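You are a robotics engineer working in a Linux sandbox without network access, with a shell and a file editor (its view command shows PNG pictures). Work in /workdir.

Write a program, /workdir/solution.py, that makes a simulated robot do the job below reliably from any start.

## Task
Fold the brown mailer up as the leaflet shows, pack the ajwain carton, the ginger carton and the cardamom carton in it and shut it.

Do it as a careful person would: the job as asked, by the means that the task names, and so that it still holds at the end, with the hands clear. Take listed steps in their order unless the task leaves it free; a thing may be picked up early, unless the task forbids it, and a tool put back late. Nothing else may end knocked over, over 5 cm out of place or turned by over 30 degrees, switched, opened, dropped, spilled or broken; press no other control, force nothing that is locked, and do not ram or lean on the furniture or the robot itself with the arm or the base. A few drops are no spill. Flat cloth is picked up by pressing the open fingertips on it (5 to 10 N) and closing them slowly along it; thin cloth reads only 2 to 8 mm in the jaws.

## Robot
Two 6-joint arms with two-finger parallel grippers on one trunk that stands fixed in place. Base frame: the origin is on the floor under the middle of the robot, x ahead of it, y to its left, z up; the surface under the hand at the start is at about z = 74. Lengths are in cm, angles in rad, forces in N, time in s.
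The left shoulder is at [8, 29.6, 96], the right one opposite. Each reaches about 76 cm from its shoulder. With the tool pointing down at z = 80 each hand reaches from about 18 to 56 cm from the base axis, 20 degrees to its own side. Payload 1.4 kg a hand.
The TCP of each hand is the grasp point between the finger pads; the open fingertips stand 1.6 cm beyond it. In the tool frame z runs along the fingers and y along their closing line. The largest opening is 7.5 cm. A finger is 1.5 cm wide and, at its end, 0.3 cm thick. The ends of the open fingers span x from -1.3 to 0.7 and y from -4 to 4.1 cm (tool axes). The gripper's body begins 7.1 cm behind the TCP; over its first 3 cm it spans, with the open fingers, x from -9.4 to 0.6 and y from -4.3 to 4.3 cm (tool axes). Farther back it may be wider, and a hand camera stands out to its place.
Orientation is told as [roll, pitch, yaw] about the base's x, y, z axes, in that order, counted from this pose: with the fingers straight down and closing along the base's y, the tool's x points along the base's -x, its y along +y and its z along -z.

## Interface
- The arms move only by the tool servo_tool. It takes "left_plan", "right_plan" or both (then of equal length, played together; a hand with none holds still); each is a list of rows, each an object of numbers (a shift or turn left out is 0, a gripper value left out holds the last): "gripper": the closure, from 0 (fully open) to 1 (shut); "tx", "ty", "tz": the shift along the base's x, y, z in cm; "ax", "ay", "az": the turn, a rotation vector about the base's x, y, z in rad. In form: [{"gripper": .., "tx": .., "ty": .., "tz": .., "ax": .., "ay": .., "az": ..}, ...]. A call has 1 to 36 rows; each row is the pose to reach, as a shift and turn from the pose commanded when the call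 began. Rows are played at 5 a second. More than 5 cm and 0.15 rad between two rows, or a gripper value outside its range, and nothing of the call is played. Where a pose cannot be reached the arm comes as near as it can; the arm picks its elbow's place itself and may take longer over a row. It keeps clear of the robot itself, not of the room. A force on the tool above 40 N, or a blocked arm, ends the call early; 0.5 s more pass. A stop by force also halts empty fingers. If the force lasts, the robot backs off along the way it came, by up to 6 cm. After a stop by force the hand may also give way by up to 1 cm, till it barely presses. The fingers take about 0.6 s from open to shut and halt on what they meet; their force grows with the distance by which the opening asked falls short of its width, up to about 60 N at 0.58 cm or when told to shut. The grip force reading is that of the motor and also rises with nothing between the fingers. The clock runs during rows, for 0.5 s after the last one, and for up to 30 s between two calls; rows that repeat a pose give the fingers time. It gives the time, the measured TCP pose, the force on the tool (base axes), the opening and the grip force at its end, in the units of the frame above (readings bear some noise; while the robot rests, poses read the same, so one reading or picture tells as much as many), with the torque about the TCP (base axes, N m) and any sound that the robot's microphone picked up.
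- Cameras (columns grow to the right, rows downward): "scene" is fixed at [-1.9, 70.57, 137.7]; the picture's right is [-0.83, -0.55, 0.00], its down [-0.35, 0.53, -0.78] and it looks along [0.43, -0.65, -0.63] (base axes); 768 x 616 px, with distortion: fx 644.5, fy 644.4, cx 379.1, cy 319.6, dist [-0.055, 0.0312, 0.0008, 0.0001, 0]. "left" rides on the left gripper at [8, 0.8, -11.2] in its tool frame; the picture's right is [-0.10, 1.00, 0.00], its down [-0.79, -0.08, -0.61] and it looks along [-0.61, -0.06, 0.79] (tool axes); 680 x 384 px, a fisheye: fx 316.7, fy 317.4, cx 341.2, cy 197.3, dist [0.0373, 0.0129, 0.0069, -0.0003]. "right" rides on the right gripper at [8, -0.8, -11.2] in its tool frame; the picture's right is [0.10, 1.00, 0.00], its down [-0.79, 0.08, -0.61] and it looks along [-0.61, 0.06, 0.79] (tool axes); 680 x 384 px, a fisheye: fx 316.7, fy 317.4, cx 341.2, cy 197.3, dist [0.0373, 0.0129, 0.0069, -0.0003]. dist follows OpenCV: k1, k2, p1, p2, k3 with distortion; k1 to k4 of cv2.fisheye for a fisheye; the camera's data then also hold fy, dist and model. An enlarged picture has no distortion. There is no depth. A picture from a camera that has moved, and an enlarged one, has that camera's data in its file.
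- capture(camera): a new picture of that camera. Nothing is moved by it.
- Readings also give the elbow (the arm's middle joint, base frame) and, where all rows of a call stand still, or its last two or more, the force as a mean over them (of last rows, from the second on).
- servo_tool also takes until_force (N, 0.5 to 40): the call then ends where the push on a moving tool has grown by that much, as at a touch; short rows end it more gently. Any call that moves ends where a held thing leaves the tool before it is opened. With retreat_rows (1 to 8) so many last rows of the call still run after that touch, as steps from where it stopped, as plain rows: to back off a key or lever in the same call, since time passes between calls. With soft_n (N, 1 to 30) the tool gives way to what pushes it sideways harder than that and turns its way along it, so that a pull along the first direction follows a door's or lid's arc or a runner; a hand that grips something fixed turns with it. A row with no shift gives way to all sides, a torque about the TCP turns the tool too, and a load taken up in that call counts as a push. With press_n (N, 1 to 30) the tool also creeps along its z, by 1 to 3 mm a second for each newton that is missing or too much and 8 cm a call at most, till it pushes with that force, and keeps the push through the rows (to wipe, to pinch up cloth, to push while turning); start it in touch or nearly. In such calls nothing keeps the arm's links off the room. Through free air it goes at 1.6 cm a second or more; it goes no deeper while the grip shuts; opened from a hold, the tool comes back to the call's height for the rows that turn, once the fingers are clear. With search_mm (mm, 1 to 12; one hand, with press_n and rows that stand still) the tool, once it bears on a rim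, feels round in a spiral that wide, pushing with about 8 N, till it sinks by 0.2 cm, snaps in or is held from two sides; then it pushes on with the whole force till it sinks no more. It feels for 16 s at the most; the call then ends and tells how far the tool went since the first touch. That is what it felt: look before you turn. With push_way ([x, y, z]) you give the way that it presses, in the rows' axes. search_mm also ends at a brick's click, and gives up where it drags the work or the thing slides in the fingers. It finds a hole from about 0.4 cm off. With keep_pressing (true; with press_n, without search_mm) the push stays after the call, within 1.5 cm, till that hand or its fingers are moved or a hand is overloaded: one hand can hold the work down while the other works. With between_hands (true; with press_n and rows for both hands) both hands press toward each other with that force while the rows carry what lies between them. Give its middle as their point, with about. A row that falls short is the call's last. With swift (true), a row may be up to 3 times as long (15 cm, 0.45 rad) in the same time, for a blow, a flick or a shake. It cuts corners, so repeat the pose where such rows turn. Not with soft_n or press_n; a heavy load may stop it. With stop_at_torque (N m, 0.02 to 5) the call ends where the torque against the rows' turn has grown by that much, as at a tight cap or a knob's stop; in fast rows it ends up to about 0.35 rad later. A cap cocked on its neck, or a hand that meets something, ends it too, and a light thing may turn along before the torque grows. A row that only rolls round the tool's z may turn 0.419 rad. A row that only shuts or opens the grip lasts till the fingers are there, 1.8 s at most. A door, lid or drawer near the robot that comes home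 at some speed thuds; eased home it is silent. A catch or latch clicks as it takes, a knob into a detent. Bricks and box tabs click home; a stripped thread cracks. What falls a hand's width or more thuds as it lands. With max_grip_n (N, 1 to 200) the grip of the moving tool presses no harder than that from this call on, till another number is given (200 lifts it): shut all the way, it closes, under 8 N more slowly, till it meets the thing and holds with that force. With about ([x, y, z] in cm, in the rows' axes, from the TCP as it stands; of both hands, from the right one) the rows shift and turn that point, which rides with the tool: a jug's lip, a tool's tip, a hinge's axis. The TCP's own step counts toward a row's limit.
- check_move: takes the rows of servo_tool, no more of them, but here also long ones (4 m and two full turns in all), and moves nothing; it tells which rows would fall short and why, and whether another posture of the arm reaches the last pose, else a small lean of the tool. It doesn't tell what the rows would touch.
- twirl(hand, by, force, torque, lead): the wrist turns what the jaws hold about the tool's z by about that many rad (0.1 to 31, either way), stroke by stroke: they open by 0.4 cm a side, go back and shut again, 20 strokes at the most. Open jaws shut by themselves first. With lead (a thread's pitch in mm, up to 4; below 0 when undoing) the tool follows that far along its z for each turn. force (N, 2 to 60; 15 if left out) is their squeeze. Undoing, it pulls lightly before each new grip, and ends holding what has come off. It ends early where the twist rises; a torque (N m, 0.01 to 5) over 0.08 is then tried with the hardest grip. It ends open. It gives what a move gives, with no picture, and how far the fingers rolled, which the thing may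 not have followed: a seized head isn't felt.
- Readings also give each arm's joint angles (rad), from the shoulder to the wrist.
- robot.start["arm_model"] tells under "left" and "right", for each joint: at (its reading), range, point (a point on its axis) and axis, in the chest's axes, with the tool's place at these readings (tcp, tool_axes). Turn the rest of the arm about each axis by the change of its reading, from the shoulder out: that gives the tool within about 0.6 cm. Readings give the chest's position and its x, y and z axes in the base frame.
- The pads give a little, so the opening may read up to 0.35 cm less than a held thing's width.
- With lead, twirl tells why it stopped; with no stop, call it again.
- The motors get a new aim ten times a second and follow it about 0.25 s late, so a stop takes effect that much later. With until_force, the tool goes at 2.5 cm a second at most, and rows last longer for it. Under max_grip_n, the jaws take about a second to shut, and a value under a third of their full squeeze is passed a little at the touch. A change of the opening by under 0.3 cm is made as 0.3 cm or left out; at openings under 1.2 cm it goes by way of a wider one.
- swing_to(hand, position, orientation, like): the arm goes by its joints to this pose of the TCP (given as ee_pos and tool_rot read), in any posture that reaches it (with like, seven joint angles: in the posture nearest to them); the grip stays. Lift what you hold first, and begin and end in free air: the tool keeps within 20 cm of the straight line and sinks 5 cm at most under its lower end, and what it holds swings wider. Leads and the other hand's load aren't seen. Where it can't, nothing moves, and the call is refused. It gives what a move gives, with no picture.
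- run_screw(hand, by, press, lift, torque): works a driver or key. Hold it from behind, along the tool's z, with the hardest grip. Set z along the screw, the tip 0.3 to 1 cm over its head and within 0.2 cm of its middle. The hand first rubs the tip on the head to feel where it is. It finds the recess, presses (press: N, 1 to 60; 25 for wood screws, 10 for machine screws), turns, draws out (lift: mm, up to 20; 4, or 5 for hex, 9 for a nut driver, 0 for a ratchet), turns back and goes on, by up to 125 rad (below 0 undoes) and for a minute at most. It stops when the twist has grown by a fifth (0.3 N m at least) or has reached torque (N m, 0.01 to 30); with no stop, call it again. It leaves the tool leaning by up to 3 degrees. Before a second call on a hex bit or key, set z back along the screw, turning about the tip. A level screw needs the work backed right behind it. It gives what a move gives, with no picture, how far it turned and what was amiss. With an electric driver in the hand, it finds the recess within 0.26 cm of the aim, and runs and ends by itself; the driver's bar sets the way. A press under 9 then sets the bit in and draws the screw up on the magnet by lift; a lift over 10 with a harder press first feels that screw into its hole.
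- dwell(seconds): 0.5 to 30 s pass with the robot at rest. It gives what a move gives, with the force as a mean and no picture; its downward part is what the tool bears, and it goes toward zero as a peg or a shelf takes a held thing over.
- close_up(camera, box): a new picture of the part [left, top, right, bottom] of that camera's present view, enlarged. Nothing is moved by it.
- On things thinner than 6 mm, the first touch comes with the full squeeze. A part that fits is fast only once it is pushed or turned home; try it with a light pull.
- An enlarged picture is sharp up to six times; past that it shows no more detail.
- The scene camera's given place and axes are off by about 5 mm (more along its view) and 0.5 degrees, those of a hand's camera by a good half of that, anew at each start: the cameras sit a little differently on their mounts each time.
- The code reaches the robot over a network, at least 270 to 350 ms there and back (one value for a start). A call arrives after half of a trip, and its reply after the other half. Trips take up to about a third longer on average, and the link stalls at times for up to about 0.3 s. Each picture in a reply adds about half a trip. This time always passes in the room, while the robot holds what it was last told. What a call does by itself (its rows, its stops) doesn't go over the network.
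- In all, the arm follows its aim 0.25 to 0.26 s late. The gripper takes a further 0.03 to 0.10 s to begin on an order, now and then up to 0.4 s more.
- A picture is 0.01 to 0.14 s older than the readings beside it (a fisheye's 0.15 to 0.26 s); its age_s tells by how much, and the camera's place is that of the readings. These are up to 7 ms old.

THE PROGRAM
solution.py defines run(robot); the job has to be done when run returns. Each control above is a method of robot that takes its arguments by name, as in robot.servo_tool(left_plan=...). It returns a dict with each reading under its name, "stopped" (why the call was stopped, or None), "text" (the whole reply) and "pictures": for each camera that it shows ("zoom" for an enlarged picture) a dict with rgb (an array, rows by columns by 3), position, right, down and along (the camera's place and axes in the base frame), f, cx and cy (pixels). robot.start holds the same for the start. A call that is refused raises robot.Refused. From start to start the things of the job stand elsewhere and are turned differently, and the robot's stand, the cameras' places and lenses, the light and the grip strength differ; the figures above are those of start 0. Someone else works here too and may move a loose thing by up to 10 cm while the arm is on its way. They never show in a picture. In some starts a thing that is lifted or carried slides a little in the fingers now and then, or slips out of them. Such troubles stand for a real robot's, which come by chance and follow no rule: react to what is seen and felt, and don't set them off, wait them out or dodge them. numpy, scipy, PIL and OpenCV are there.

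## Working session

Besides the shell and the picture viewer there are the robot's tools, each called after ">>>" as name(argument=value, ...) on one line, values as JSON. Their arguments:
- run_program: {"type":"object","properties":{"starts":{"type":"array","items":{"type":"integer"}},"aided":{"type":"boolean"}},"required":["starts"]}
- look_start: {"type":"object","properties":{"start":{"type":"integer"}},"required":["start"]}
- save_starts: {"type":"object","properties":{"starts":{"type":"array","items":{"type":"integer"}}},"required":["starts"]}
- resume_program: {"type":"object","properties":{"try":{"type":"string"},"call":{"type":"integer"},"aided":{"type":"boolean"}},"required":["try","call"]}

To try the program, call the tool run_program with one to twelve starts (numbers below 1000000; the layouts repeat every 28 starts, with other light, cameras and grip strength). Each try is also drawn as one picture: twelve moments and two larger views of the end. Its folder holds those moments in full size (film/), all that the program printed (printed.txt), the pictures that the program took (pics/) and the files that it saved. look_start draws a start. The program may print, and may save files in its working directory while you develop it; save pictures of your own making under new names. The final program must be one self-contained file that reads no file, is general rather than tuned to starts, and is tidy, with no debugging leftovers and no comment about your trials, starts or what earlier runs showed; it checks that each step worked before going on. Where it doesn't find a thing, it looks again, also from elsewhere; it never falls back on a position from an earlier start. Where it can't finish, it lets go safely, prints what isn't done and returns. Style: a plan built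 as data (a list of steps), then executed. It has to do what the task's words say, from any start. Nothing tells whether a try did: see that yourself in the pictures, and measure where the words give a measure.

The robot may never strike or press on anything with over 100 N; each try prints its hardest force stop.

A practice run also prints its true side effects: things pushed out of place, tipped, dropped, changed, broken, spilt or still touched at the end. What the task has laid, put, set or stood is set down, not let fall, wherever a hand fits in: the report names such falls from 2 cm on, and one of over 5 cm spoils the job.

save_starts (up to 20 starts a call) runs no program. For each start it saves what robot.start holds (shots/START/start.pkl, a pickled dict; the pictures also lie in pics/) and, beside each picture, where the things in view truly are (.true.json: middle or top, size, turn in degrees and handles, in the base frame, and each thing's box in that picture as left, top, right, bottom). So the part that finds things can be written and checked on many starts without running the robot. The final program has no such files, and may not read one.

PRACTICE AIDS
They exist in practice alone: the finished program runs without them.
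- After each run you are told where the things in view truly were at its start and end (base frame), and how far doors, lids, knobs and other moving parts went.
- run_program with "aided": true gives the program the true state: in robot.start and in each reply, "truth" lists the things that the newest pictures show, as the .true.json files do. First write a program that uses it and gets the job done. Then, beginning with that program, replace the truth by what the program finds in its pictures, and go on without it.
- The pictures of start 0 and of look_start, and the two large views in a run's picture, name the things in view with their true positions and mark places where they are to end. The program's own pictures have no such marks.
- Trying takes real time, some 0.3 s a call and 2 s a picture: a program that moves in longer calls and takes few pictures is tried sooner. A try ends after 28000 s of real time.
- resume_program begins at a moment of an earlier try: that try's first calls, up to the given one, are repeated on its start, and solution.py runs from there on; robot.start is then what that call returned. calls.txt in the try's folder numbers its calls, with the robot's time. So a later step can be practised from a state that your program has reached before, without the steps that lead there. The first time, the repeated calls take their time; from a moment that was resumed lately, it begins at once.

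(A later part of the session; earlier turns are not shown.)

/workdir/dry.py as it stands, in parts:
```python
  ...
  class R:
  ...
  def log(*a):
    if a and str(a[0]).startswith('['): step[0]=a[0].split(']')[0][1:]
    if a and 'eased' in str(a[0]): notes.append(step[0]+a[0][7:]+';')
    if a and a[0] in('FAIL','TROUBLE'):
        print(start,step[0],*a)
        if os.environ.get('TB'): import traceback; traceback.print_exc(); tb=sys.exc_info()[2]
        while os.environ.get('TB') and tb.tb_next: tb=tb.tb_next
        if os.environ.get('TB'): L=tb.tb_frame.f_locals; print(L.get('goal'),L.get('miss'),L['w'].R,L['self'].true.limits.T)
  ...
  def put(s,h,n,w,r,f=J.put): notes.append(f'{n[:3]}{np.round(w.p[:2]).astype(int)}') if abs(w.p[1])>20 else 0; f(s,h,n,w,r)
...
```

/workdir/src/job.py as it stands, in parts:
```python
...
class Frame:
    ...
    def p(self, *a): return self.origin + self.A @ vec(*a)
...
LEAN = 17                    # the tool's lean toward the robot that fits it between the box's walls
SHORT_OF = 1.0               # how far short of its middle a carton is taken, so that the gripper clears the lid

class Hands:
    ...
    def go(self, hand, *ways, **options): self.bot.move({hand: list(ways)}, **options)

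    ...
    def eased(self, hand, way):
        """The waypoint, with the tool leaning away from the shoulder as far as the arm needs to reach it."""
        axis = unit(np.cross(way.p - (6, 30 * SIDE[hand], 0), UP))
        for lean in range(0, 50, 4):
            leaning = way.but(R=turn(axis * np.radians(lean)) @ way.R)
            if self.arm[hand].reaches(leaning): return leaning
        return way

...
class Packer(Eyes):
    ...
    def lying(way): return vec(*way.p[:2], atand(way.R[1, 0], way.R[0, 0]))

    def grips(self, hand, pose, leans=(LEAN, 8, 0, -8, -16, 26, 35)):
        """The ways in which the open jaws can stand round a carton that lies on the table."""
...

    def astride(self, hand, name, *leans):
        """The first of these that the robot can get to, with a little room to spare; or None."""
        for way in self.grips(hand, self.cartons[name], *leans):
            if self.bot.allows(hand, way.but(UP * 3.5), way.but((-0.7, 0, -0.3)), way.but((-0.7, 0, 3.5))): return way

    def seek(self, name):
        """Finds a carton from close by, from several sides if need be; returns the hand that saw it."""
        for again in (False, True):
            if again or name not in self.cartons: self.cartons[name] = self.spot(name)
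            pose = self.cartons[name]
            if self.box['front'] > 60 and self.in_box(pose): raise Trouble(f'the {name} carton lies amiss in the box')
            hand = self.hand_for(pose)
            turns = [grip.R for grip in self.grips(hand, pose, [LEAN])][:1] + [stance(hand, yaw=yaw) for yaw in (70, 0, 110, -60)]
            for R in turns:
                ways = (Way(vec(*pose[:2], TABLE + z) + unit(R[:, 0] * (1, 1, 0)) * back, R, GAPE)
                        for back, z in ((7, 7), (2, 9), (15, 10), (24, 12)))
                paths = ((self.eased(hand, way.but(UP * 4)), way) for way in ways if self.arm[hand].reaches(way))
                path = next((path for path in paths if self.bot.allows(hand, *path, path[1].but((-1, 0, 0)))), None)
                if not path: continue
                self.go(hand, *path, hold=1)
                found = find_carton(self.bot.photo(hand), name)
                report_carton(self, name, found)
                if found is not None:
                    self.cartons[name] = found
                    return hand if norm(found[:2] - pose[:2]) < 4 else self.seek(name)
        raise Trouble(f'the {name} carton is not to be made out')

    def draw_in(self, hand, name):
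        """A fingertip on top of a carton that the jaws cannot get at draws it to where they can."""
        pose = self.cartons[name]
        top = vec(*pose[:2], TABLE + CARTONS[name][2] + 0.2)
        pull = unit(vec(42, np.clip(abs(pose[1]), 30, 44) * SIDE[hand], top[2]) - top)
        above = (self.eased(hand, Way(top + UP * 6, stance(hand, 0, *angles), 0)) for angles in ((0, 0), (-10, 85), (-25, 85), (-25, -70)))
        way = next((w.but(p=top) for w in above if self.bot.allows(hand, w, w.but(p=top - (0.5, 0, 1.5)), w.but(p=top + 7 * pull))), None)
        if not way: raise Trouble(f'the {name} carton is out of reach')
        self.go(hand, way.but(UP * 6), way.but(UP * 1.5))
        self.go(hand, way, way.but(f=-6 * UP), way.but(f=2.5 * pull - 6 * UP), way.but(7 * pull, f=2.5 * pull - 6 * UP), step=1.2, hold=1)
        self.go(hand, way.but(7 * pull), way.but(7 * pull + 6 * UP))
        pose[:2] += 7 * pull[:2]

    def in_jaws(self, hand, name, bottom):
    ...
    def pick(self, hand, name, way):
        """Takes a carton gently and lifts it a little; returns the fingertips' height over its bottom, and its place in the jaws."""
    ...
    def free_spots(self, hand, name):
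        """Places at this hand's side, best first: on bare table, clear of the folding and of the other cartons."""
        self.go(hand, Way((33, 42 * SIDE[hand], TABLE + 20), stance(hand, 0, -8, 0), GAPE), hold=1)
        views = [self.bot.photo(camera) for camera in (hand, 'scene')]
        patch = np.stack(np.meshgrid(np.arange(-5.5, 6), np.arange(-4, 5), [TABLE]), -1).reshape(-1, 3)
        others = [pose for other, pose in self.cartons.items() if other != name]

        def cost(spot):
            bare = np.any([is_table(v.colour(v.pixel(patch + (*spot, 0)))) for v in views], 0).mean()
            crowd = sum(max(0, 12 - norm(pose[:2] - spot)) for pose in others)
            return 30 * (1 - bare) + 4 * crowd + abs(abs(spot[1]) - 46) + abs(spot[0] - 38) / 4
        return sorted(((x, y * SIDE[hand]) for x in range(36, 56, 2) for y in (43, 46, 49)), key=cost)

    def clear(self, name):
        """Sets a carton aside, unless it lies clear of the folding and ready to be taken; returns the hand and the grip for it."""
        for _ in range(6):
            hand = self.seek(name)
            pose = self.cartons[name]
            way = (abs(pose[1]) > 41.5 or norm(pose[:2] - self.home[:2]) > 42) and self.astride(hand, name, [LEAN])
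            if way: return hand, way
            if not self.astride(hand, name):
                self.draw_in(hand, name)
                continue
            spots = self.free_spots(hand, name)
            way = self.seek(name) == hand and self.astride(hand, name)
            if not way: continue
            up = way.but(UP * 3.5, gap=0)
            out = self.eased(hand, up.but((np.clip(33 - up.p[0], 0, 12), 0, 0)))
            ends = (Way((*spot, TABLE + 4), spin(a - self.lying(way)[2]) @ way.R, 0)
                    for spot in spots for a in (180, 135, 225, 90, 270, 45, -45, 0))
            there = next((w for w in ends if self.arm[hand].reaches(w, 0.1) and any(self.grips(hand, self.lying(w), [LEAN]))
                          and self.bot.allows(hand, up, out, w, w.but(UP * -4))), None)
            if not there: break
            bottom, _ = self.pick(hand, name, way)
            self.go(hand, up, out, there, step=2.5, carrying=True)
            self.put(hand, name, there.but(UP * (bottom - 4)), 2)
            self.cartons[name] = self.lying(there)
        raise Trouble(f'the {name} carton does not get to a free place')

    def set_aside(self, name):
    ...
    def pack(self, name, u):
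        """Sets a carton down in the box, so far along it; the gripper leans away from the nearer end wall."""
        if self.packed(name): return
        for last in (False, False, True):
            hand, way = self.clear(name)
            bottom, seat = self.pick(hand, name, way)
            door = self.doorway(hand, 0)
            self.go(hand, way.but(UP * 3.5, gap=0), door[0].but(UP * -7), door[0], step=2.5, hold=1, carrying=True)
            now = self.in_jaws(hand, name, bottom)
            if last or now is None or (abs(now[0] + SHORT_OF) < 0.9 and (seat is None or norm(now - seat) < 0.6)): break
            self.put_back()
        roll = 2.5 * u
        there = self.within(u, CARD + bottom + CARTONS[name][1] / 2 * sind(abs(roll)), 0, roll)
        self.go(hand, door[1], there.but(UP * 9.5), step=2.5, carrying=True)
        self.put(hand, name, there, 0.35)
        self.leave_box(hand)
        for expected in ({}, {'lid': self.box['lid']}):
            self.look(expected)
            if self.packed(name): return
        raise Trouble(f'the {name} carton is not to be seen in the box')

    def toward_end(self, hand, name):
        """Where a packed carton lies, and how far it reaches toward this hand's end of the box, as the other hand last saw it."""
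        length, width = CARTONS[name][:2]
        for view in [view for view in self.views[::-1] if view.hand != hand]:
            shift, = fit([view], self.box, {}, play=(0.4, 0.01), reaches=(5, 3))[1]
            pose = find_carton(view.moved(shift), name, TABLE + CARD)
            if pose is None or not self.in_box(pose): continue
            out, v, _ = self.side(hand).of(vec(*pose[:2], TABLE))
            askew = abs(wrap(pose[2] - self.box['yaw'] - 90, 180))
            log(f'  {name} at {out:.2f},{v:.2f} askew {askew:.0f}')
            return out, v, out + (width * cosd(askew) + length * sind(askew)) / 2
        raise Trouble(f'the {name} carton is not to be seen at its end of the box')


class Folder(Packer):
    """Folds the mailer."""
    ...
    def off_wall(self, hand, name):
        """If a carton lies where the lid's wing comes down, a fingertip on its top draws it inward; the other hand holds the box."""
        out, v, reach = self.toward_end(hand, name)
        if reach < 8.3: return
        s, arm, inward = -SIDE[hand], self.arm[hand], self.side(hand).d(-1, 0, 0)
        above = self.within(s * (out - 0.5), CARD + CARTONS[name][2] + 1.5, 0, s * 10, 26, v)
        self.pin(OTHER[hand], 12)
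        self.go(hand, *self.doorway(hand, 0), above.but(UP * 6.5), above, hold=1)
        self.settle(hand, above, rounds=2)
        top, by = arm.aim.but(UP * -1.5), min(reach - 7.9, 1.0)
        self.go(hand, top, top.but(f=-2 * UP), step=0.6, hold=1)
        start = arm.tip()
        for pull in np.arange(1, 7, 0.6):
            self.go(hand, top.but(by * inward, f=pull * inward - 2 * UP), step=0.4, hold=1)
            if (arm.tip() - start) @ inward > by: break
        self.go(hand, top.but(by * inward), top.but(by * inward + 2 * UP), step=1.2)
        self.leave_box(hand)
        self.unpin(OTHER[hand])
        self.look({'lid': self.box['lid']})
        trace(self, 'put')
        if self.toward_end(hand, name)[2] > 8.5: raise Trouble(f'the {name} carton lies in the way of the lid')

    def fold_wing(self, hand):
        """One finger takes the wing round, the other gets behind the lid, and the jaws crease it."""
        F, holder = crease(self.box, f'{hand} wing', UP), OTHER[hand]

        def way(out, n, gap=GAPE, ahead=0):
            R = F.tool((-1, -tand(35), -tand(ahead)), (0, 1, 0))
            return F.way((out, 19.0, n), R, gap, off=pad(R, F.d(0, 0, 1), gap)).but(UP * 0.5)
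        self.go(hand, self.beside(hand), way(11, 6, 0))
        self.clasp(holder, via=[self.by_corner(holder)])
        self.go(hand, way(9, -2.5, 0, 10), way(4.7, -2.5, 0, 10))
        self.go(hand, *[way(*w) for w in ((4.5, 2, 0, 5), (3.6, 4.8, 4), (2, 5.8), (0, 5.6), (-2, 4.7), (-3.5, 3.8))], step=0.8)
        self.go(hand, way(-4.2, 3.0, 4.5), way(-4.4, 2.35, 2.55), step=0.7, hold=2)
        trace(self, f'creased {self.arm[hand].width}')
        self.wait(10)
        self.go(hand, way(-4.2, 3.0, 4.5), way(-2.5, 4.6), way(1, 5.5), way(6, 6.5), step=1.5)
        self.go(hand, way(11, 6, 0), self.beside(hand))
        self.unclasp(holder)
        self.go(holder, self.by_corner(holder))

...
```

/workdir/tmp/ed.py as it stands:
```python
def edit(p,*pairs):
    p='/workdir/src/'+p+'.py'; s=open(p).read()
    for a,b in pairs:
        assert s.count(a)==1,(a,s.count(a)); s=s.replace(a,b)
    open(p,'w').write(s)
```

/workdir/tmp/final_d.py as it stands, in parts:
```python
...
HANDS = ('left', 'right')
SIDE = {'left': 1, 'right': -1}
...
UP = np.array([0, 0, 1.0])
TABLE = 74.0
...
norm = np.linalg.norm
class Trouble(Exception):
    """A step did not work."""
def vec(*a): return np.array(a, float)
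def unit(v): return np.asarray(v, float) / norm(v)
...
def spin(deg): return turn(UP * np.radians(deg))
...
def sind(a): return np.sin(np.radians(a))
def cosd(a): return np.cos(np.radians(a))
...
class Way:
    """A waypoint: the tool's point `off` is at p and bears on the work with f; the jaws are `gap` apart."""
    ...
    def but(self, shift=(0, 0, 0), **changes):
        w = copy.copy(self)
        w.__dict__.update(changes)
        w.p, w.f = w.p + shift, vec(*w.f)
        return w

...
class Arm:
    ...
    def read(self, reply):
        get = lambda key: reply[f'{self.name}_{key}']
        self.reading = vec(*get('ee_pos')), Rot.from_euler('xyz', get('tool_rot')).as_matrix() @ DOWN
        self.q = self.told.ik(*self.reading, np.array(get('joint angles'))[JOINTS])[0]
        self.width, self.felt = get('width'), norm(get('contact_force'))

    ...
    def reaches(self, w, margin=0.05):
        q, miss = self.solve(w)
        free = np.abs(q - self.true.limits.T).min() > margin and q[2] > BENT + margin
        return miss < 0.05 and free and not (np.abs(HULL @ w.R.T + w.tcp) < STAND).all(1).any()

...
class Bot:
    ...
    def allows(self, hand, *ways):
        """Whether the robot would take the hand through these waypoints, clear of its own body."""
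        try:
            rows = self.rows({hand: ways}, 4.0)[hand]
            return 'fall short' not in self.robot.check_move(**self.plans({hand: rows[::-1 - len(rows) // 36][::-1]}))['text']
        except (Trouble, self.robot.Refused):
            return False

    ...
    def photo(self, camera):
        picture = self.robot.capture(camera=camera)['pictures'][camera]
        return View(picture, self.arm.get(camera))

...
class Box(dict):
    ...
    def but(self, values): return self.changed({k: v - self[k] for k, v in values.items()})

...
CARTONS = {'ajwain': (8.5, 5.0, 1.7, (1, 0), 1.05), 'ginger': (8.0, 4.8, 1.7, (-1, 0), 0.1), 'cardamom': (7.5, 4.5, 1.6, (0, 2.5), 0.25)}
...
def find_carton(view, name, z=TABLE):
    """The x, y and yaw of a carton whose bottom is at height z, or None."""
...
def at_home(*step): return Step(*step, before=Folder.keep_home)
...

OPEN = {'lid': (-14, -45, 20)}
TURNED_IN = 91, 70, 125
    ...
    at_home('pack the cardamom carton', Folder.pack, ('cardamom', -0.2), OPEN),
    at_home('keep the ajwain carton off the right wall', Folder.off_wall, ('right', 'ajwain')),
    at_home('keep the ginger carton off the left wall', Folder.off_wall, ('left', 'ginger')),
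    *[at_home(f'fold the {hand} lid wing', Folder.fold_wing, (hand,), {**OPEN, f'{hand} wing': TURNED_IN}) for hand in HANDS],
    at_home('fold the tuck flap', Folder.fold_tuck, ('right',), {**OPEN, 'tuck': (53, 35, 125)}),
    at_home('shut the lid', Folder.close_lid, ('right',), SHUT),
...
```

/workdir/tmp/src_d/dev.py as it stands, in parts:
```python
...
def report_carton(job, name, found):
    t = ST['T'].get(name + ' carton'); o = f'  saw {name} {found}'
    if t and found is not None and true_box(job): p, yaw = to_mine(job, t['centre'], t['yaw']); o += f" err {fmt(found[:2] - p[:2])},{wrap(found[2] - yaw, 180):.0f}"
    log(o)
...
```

View /workdir/tmp/a.png

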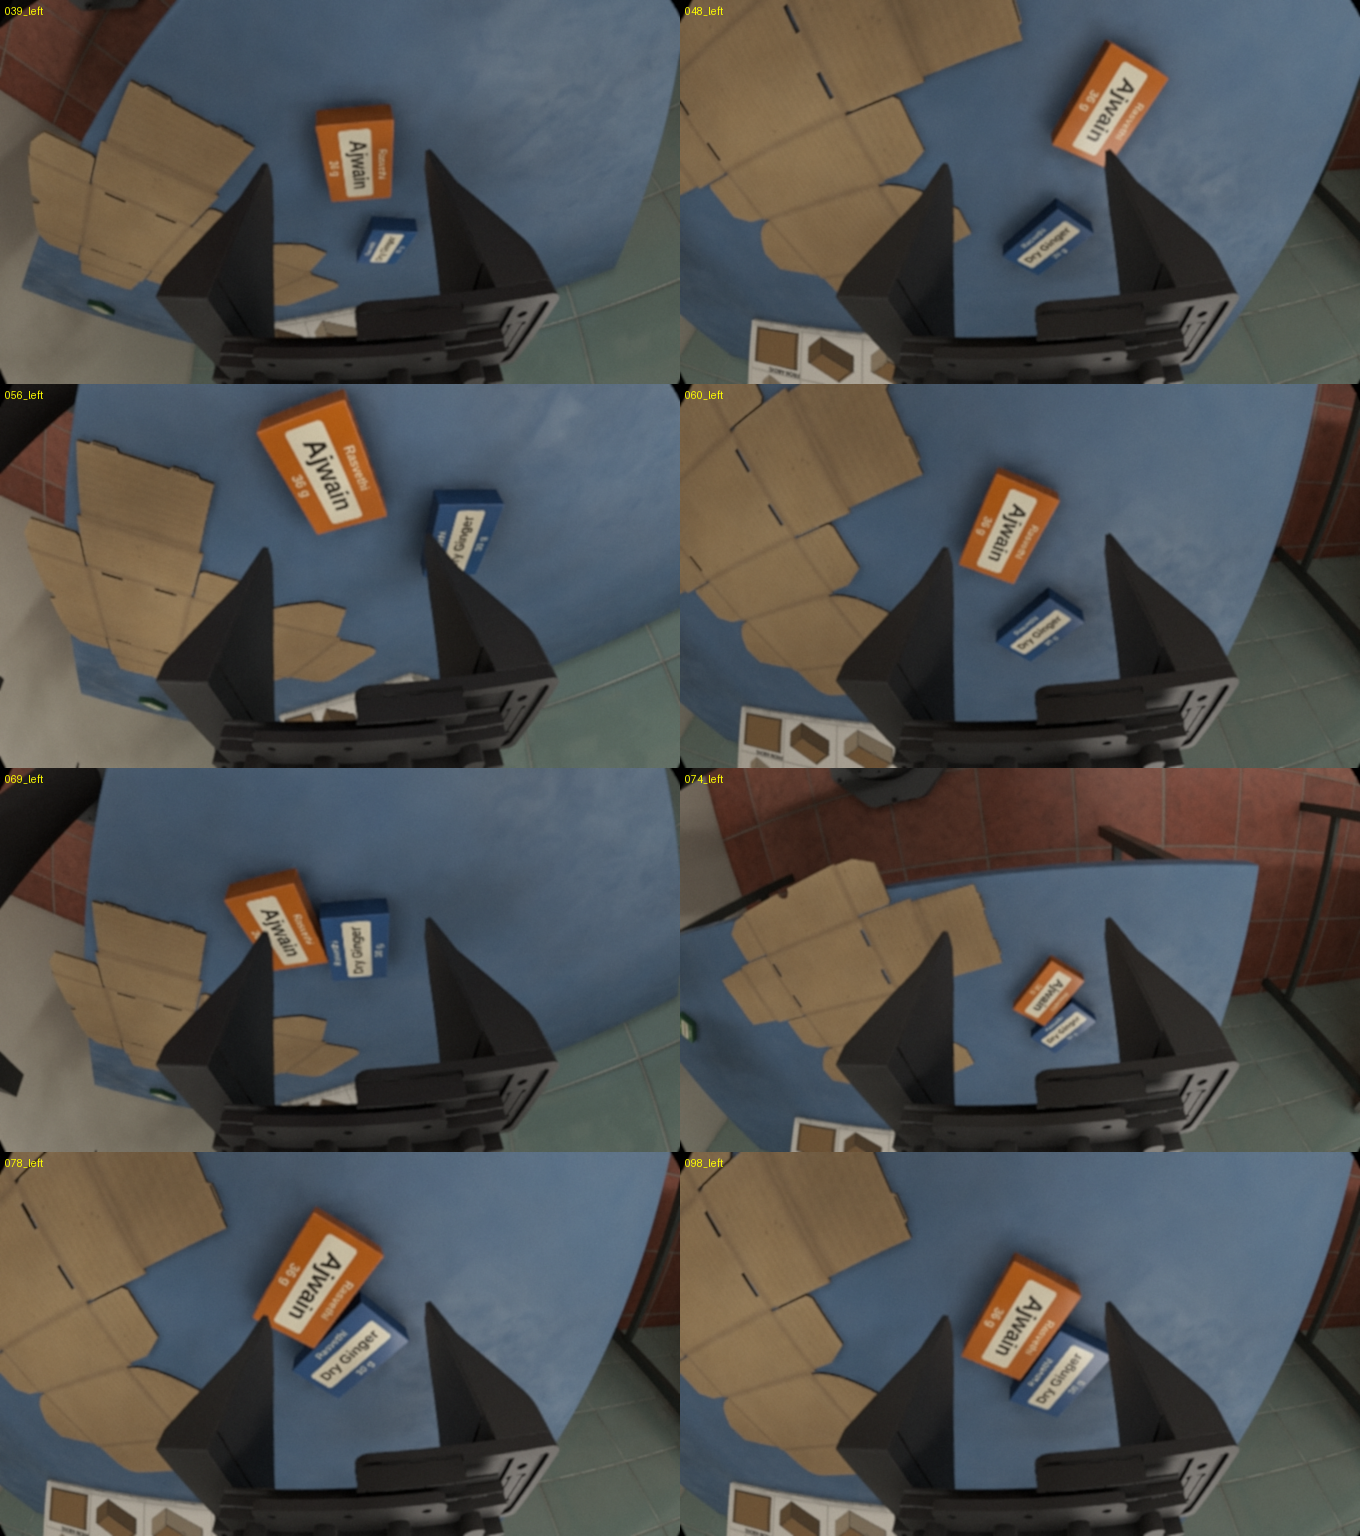

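```bash
cd /workdir; cat > tmp/p1.py <<'EOF'
import sys; sys.path.insert(0,'tmp')
from ed import edit
edit('job',
('''    def astride(self, hand, name, *leans):
        """The first of these that the robot can get to, with a little room to spare; or None."""
        for way in self.grips(hand, self.cartons[name], *leans):
            if self.bot.allows(hand, way.but(UP * 3.5), way.but((-0.7, 0, -0.3)), way.but((-0.7, 0, 3.5))): return way
''','''    def others(self, name): return {other: pose for other, pose in self.cartons.items() if other != name}

    def hemmed_in(self, name, way):
        """Whether an open finger would come down on another carton."""
        tips = way.p[:2] + np.outer((-4.1, 4.1), way.R[:2, 1])
        return any((np.abs((tips - pose[:2]) @ spin(pose[2])[:2, :2]) < vec(*CARTONS[other][:2]) / 2 + 1).all(1).any()
                   for other, pose in self.others(name).items())

    def astride(self, hand, name, *leans):
        """The first grip that the robot can get to, with a little room to spare; or None."""
        for way in self.grips(hand, self.cartons[name], *leans):
            if self.hemmed_in(name, way): continue
            if self.bot.allows(hand, way.but(UP * 3.5), way.but((-0.7, 0, -0.3)), way.but((-0.7, 0, 3.5))): return way

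    def note_neighbours(self, view, name):
        for other, pose in self.others(name).items():
            found = find_carton(view, other) if norm(pose[:2] - self.cartons[name][:2]) < 22 else None
            if found is not None and norm(found[:2] - pose[:2]) < 12: self.cartons[other] = found
'''),
('''                found = find_carton(self.bot.photo(hand), name)
                report_carton(self, name, found)
                if found is not None:
                    self.cartons[name] = found
''','''                view = self.bot.photo(hand)
                found = find_carton(view, name)
                report_carton(self, name, found)
                if found is not None:
                    self.cartons[name] = found
                    self.note_neighbours(view, name)
'''),
('''    def draw_in(self, hand, name):
        """A fingertip on top of a carton that the jaws cannot get at draws it to where they can."""
        pose = self.cartons[name]
        top = vec(*pose[:2], TABLE + CARTONS[name][2] + 0.2)
        pull = unit(vec(42, np.clip(abs(pose[1]), 30, 44) * SIDE[hand], top[2]) - top)
''','''    def way_in(self, name, others=()):
        """The way to draw a carton: toward the easy reach of its hand, not to the table's edges, and away from these others."""
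        at = self.cartons[name][:2]
        easy = 42, np.clip(abs(at[1]), 30, 44) * np.sign(at[1])

        def cost(way):
            end = at + DRAW * way[:2]
            brink = max(0, min(at[0], self.home[0] - 4) - end[0]) + max(0, abs(end[1]) - 50)
            return norm(end - easy) + 5 * brink + 3 * sum(max(0, 12 - norm(end - pose[:2])) for pose in others)
        return min((spin(a)[:, 0] for a in range(0, 360, 5)), key=cost)

    def draw_in(self, hand, name):
        """A fingertip on top of a carton that the jaws cannot get at draws it to where they can."""
        pose, pull = self.cartons[name], self.way_in(name, self.others(name).values())
        top = vec(*pose[:2], TABLE + CARTONS[name][2] + 0.2)
        log('  draw', name, pose, pull)
'''),
('w.but(p=top + 7 * pull))), None)','w.but(p=top + DRAW * pull))), None)'),
('''way.but(7 * pull, f=2.5 * pull - 6 * UP), step=1.2, hold=1)
        self.go(hand, way.but(7 * pull), way.but(7 * pull + 6 * UP))
        pose[:2] += 7 * pull[:2]
''','''way.but(DRAW * pull, f=2.5 * pull - 6 * UP), step=1.2, hold=1)
        self.go(hand, way.but(DRAW * pull), way.but(DRAW * pull + 6 * UP))
        pose[:2] += DRAW * pull[:2]
'''),
('''        others = [pose for other, pose in self.cartons.items() if other != name]

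''','''
'''),
('for pose in others)\n            return 30','for pose in self.others(name).values())\n            return 30'),
('''    def clear(self, name):
        """Sets a carton aside, unless it lies clear of the folding and ready to be taken; returns the hand and the grip for it."""
        for _ in range(6):
            hand = self.seek(name)
            pose = self.cartons[name]
            way = (abs(pose[1]) > 41.5 or norm(pose[:2] - self.home[:2]) > 42) and self.astride(hand, name, [LEAN])
            if way: return hand, way
            if not self.astride(hand, name):
                self.draw_in(hand, name)
                continue
            spots = self.free_spots(hand, name)
            way = self.seek(name) == hand and self.astride(hand, name)
            if not way: continue
            up = way.but(UP * 3.5, gap=0)
            out = self.eased(hand, up.but((np.clip(33 - up.p[0], 0, 12), 0, 0)))
            ends = (Way((*spot, TABLE + 4), spin(a - self.lying(way)[2]) @ way.R, 0)
                    for spot in spots for a in (180, 135, 225, 90, 270, 45, -45, 0))
            there = next((w for w in ends if self.arm[hand].reaches(w, 0.1) and any(self.grips(hand, self.lying(w), [LEAN]))
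                          and self.bot.allows(hand, up, out, w, w.but(UP * -4))), None)
            if not there: break
            bottom, _ = self.pick(hand, name, way)
            self.go(hand, up, out, there, step=2.5, carrying=True)
            self.put(hand, name, there.but(UP * (bottom - 4)), 2)
            self.cartons[name] = self.lying(there)
        raise Trouble(f'the {name} carton does not get to a free place')
''','''    def carry_off(self, hand, name):
        """Takes a carton to the best free place from which it can be taken again."""
        spots = self.free_spots(hand, name)
        way = self.seek(name) == hand and self.astride(hand, name)
        if not way: return
        up = way.but(UP * 3.5, gap=0)
        out = self.eased(hand, up.but((np.clip(33 - up.p[0], 0, 12), 0, 0)))
        ends = (Way((*spot, TABLE + 4), spin(a - self.lying(way)[2]) @ way.R, 0)
                for spot in spots for a in (180, 135, 225, 90, 270, 45, -45, 0))
        there = next((w for w in ends if self.arm[hand].reaches(w, 0.1) and any(self.grips(hand, self.lying(w), [LEAN]))
                      and self.bot.allows(hand, up, out, w, w.but(UP * -4))), None)
        if not there: raise Trouble(f'there is no free place for the {name} carton')
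        bottom, _ = self.pick(hand, name, way)
        self.go(hand, up, out, there, step=2.5, carrying=True)
        self.put(hand, name, there.but(UP * (bottom - 4)), 2)
        self.cartons[name] = self.lying(there)

    def shift(self, hand, name, first=True):
        """Carries a carton off, or draws it in; but a carton that lies before it, in the way of that, goes first."""
        if self.astride(hand, name): return self.carry_off(hand, name)
        at = self.cartons[name][:2]
        end = at + DRAW * self.way_in(name)[:2]
        for other, pose in self.others(name).items():
            if first and pose[0] < at[0] and norm(pose[:2] - end) < 10: return self.shift(self.seek(other), other, False)
        self.draw_in(hand, name)

    def clear(self, name):
        """Sets a carton aside, unless it lies clear of the folding and ready to be taken; returns the hand and the grip for it."""
        for _ in range(8):
            hand = self.seek(name)
            pose = self.cartons[name]
            way = (abs(pose[1]) > 41.5 or norm(pose[:2] - self.home[:2]) > 42) and self.astride(hand, name, [LEAN])
            if way: return hand, way
            self.shift(hand, name)
        raise Trouble(f'the {name} carton does not get to a free place')
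'''),
('''        self.put(hand, name, there, 0.35)
''','''        self.put(hand, name, there, 0.35)
        del self.cartons[name]
'''),
('''            return out, v, out + (width * cosd(askew) + length * sind(askew)) / 2
        raise Trouble(f'the {name} carton is not to be seen at its end of the box')
''','''            return out, v, out + (width * cosd(askew) + length * sind(askew)) / 2
'''),
('''        out, v, reach = self.toward_end(hand, name)
        if reach < 8.3: return
''','''        def lies():
            found = self.toward_end(hand, name)
            if not found: raise Trouble(f'the {name} carton is not to be seen at its end of the box')
            return found
        out, v, reach = lies()
        if reach < 8.3: return
'''),
("if self.toward_end(hand, name)[2] > 8.5:","if lies()[2] > 8.5:"),
('''    def fold_wing(self, hand):
        """One finger takes the wing round, the other gets behind the lid, and the jaws crease it."""
''','''    def fold_wing(self, hand, carton):
        """One finger takes the wing round, the other gets behind the lid, and the jaws crease it; the carton below must be clear."""
        if self.box[f'{hand} wing'] < 45 and self.toward_end(hand, carton): self.off_wall(hand, carton)
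'''),
('''SHORT_OF = 1.0 ''','''DRAW = 7                     # how far a fingertip draws a carton at a time
SHORT_OF = 1.0 '''),
)
edit('plan',
('''    at_home('keep the ajwain carton off the right wall', Folder.off_wall, ('right', 'ajwain')),
    at_home('keep the ginger carton off the left wall', Folder.off_wall, ('left', 'ginger')),
    *[at_home(f'fold the {hand} lid wing', Folder.fold_wing, (hand,), {**OPEN, f'{hand} wing': TURNED_IN}) for hand in HANDS],
''','''    *[at_home(f'keep the {name} carton off the {hand} wall', Folder.off_wall, (hand, name)) for hand, name in ENDS[::-1]],
    *[at_home(f'fold the {hand} lid wing', Folder.fold_wing, (hand, name), {**OPEN, f'{hand} wing': TURNED_IN}) for hand, name in ENDS],
'''),
("OPEN = {","ENDS = ('left', 'ginger'), ('right', 'ajwain')\nOPEN = {"))
EOF
python3 tmp/p1.py; cat mk.py; cat dry.py | head -60; cat dryall.sh
```

```text
#!/usr/bin/env python3
"""mk.py [stop] | mk.py run[:step],run[:step].. step [stop] : builds the development solution.py"""
import sys,glob,base64,zlib,pickle,py_compile,os
os.chdir('/workdir'); a=sys.argv[1:]; state={}; stop=999
if len(a)>=2:
    for r in a[0].split(','):
        r,step=(r.split(':')+[a[1]])[:2]
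        d=sorted(glob.glob('runs/*'))[-1] if r=='-' else glob.glob(f'runs/*{r}*')[-1] if '_' in r else glob.glob(f'runs/{int(r):03d}_*')[0]
        raw=open(f'{d}/ck{step}.pkl','rb').read(); st=pickle.loads(raw)[1]; state[st['t']]=base64.b64encode(zlib.compress(raw)).decode()
        print('resume',os.path.basename(d),'call',st['n'])
    a=a[2:]
if a: stop=int(a[0])
src=''.join(open(f'src/{f}.py').read() for f in('base','model','vision','job','plan','exp','dev'))
open('solution.py','w').write(src+f'STATE={state!r}\nFIRST={os.environ.get("FIRST",0)}\nSTOP={stop}\nFAILS={os.environ.get("FAILS",2)}\n'); py_compile.compile('solution.py',doraise=True)
#!/usr/bin/env python3
"""Runs the built solution.py against a perfect robot with no world: finds reach errors. dry.py [starts]"""
import pickle, sys, os, json, glob, numpy as np
src=open('/workdir/solution.py').read(); os.makedirs('/tmp/dry',exist_ok=True); os.chdir('/tmp/dry')
for start in sys.argv[1:] or ['23']:
  g={'__name__':'s'}; exec(compile(src,'solution.py','exec'),g); globals().update({k:g[k] for k in ('vec','Box','HULL','STAND','CARTONS')})
  st=pickle.load(open(f'/workdir/shots/{start}/start.pkl','rb'))
  T={t['name']:t for f in glob.glob(f'/workdir/shots/{start}/pics/*.true.json') for t in json.load(open(f))['things']}
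  class R:
    class Refused(Exception): pass
    start=dict(st,text='')
    def __getattr__(s,n): return lambda **k: dict(text='',stopped=None,pictures=st['pictures'])
  worst={}; step=['']; rowsn=[0]; notes=[]
  def play(self,rows,options):
    self.clicks+=1; rowsn[0]+=max(map(len,rows.values()))*.2+.85
    for h,part in rows.items():
        a=self.arm[h]
        for row in part:
            q=row[2]; m=np.abs(q-a.true.limits.T).min(0); j=int(m.argmin()); w=row[1]
            if m[j]<worst.get((step[0],h),(0.03,))[0]: worst[step[0],h]=(round(float(m[j]),2),j+1,np.round(w.p))
            if min(q[2],row[3][2])<worst.get((step[0],h,'elbow'),(float(os.environ.get('ELB',0.6)),))[0]: worst[step[0],h,'elbow']=(round(float(min(q[2],row[3][2])),2),np.round(w.p))
            H=HULL.copy(); H[:,1]=np.where(np.abs(H[:,1])>6,np.sign(H[:,1])*(w.gap/2+2.85),H[:,1])
            c=(np.abs(H@w.R.T+w.tcp)-STAND).max(1).min()
            if c<worst.get((step[0],h,'stand'),(-0.5,))[0]: worst[step[0],h,'stand']=(round(float(c),1),np.round(w.p))
        a.sent,a.aim,a.goal,a.loaded,a.lag=part[-1]; a.q=a.goal; a.width=max(a.aim.gap,0.3); a.felt=25
  def log(*a):
    if a and str(a[0]).startswith('['): step[0]=a[0].split(']')[0][1:]
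    if a and 'eased' in str(a[0]): notes.append(step[0]+a[0][7:]+';')
    if a and a[0] in('FAIL','TROUBLE'):
        print(start,step[0],*a)
        if os.environ.get('TB'): import traceback; traceback.print_exc(); tb=sys.exc_info()[2]
        while os.environ.get('TB') and tb.tb_next: tb=tb.tb_next
        if os.environ.get('TB'): L=tb.tb_frame.f_locals; print(L.get('goal'),L.get('miss'),L['w'].R,L['self'].true.limits.T)
  J=g['Folder']; g['Bot'].play=play; g['log']=log; g['FAILS']=0
  for n in('trace','peek','snap','report_carton'): g[n]=lambda *a,**k:None
  def survey(s):
    s.home[0]+=float(os.environ.get('AH',0)); s.park(); m=T['brown mailer']; s.box=Box(*m['centre'][:2],m['yaw']); s.cartons.update({n:vec(*T[n+' carton']['centre'][:2],T[n+' carton']['yaw']) for n in CARTONS}); job[0]=s
  job=[None]
  def look(s,e=()): job[0]=s; s.bot.move({h:[s.post(h)] for h in g['HANDS']}); s.box=s.box.but(dict(e))
  def squeeze(s,h,w,f,width): s.go(h,w,hold=4); s.arm[h].width=width; return True
  def draw(s,h,n,f=J.draw_in): notes.append('draw '+n); f(s,h,n)
  def put(s,h,n,w,r,f=J.put): notes.append(f'{n[:3]}{np.round(w.p[:2]).astype(int)}') if abs(w.p[1])>20 else 0; f(s,h,n,w,r)
  g['PLAN'][0]=g['Step']('s',survey); packs=[]; J.packed=lambda s,n: packs.append(n) or packs.count(n)>1; J.look=look; J.squeeze=squeeze; J.in_jaws=lambda *a:None; J.draw_in=draw; J.put=put
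  g['find_carton']=lambda v,n,z=0: job[0].cartons[n].copy()
  g['run'](R())
  print(start,'last',step[0],f'{rowsn[0]:.0f}s',*notes,*[f'\n    {k} {v}' for k,v in worst.items()])
#!/bin/bash
cd /workdir; ./dry.py $(seq 0 13) > tmp/d1.txt 2>&1 & ./dry.py $(seq 14 27) > tmp/d2.txt 2>&1; wait; cat tmp/d1.txt tmp/d2.txt | grep -v "(.24., .right.) (0.01" | grep -v -E "last 27 [0-9]+s( [a-z]{3}\[[ 0-9-]*\])* $" | cut -c1-170
```

```bash
cd /workdir; sed -i "s/J.in_jaws=lambda \*a:None;/J.in_jaws=lambda *a:None; J.toward_end=lambda *a:(5.5,0,8.0);/" dry.py; python3 - <<'EOF'
s=open('/workdir/dry.py').read()
s=s.replace("for n in CARTONS}); job[0]=s","for n in CARTONS}); s.cartons.update({k:vec(*v) for k,v in eval(os.environ.get('CAR','{}')).items()}); job[0]=s")
s=s.replace("notes.append('draw '+n); f(s,h,n)","f(s,h,n); notes.append(f'draw {n[:3]}{np.round(s.cartons[n][:2]).astype(int)}')")
open('/workdir/dry.py','w').write(s)
EOF
FAILS=0 ./mk.py 4; ./dry.py $(seq 0 13) > tmp/d1.txt 2>&1 & ./dry.py $(seq 14 27) > tmp/d2.txt 2>&1; wait; cat tmp/d1.txt tmp/d2.txt | cut -c1-150
for c in "{'ajwain':(55,44.2,-30),'ginger':(59.7,48.1,-40)}" "{'ajwain':(38,46,0),'ginger':(38,40.5,0)}" "{'ajwain':(38,46,90),'ginger':(43.5,46,90)}" "{'ajwain':(49,46,90),'ginger':(43.5,46,90)}" "{'ajwain':(50,46,0),'ginger':(50,51.5,0)}" "{'ajwain':(30,30,0),'ginger':(30,35.5,0)}" "{'ajwain':(38,46,0),'ginger':(46.6,46,0)}"  "{'ajwain':(38,46,0),'ginger':(38,53,90)}"; do echo $c; CAR="$c" ./dry.py 2; done
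```

```text
0 last 3 108s ajw[42 46] gin[54 46] 2 0.0 3; 2 0.0 4; 2 0.0 5; 2 0.0 5; 2 0.0 6; 2 0.0 6; 2 0.0 5; 2 0.0 4; 2 0.0 3; 2 0.0 3; 2 0.0 4; 2 0.0 5; 2 0.0 
1 last 3 70s ajw[36 46] car[ 54 -46]
2 last 3 104s ajw[44 46] draw gin[57 38] gin[54 49] car[ 44 -43]
3 last 3 75s ajw[46 46] car[ 52 -43] 
    ('1', 'left', 'stand') (-0.9, array([23., 34., 79.]))
4 last 3 101s ajw[38 46] gin[50 46] car[ 54 -43]
5 last 3 100s ajw[36 46] gin[54 46] car[ 38 -46]
6 last 3 110s ajw[38 46] gin[50 46] car[ 38 -46] 
    ('3', 'right', 'stand') (-1.1, array([ 24., -45.,  79.]))
7 last 3 124s draw ajw[32 26] ajw[48 46] gin[36 46] draw car[ 32 -35] car[ 38 -46]
8 last 3 98s ajw[54 46] gin[36 46] car[ 38 -43]
9 last 3 98s ajw[38 46] gin[50 46] car[ 38 -46]
10 last 3 78s ajw[38 46] car[ 54 -49]
11 last 3 72s gin[54 46] car[ 54 -46]
12 last 3 76s ajw[38 46] gin[50 46]
13 last 3 94s ajw[38 46] gin[54 46] car[ 40 -46]
14 last 3 97s ajw[38 46] gin[52 46] car[ 54 -46]
15 last 3 50s car[ 54 -46]
16 last 3 72s ajw[48 46] gin[36 49]
17 last 3 78s ajw[38 46] car[ 38 -46]
18 last 3 91s ajw[38 46] gin[50 46] car[ 54 -46]
19 last 3 82s 2 0.0 4; 2 0.0 5; 2 0.0 6; 2 0.0 6; 2 0.0 7; 2 0.0 7; 2 0.0 7; 2 0.0 7; 2 0.0 6; 2 0.0 6; 2 0.0 6; 2 0.0 7; 2 0.0 7; 2 0.0 7; 2 0.0 7; 2
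20 last 3 97s gin[54 46] draw car[ 28 -22] car[ 54 -43] 3 0.0 3; 3 0.0 3; 3 0.0 3; 3 0.0 3; 3 0.0 3; 3 0.0 3; 3 0.0 3; 3 0.0 3;
21 last 3 97s ajw[38 46] draw gin[32 34] gin[50 46] draw car[ 29 -41]
22 last 3 96s ajw[38 46] gin[50 46] car[ 36 -46]
23 last 3 70s ajw[54 46] gin[36 49]
24 last 3 55s car[ 36 -46]
25 last 3 81s ajw[36 49] car[ 36 -46]
26 last 3 74s ajw[38 46] car[ 36 -49]
27 last 3 106s ajw[46 46] gin[36 43] car[ 36 -46]
{'ajwain':(55,44.2,-30),'ginger':(59.7,48.1,-40)}
2 2 TROUBLE the ginger carton does not get to a free place
2 last 2 197s draw ajw[48 44] ajw[44 46] ajw[44 46] ajw[44 46] ajw[44 46] ajw[44 46] ajw[44 46] ajw[44 46] ajw[44 46]
{'ajwain':(38,46,0),'ginger':(38,40.5,0)}
2 last 3 78s draw ajw[44 50] gin[54 43] car[ 44 -43]
{'ajwain':(38,46,90),'ginger':(43.5,46,90)}
2 last 3 96s draw ajw[36 39] ajw[54 49] car[ 44 -43]
{'ajwain':(49,46,90),'ginger':(43.5,46,90)}
2 last 3 73s draw gin[37 42] car[ 44 -43]
{'ajwain':(50,46,0),'ginger':(50,51.5,0)}
2 last 3 77s draw ajw[45 41] ajw[42 43] car[ 44 -43]
{'ajwain':(30,30,0),'ginger':(30,35.5,0)}
2 last 3 120s draw ajw[35 25] ajw[44 46] gin[54 43] 2 0.0 3; 2 0.0 3; 2 0.0 3; 2 0.0 3; 2 0.0 3; 2 0.0 3; car[ 44 -43]
{'ajwain':(38,46,0),'ginger':(46.6,46,0)}
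2 last 3 48s car[ 44 -43]
{'ajwain':(38,46,0),'ginger':(38,53,90)}
2 last 3 62s draw ajw[44 42] car[ 44 -43]
```

```bash
cd /workdir; python3 - <<'EOF'
import sys; sys.path.insert(0,'tmp')
from ed import edit
edit('job',
('''    def shift(self, hand, name, first=True):
        """Carries a carton off, or draws it in; but a carton that lies before it, in the way of that, goes first."""''',
'''    def shift(self, hand, name, yielding):
        """Carries a carton off, or draws it in; if yielding, a carton that lies in the way of that goes first."""'''),
("if first and pose[0] < at[0]","if yielding and pose[0] < at[0]"),
("        for _ in range(8):\n            hand = self.seek(name)","        for attempt in range(8):\n            hand = self.seek(name)"),
("self.shift(hand, name)\n","self.shift(hand, name, attempt < 2)\n"))
EOF
FAILS=0 ./mk.py 4; for c in "{'ajwain':(55,44.2,-30),'ginger':(59.7,48.1,-40)}" "{'ajwain':(59.7,48.1,-40),'ginger':(55,44.2,-30)}" "{'ajwain':(55,38,90),'ginger':(62,38,90)}" "{'ajwain':(60,38,0),'ginger':(60,44,0)}"; do echo $c; CAR="$c" ./dry.py 2; done; FAILS=3 ./mk.py 4
```

```text
{'ajwain':(55,44.2,-30),'ginger':(59.7,48.1,-40)}
2 last 3 111s draw ajw[48 44] ajw[44 46] ajw[44 46] draw gin[56 42] car[ 44 -43]
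{'ajwain':(59.7,48.1,-40),'ginger':(55,44.2,-30)}
2 last 3 92s draw gin[48 44] gin[44 46] draw ajw[56 42] car[ 44 -43]
{'ajwain':(55,38,90),'ginger':(62,38,90)}
2 last 3 128s draw ajw[48 38] ajw[44 46] draw gin[55 38] gin[54 49] car[ 44 -43]
{'ajwain':(60,38,0),'ginger':(60,44,0)}
2 last 3 99s draw ajw[55 33] ajw[44 46] gin[54 49] car[ 44 -43]
```

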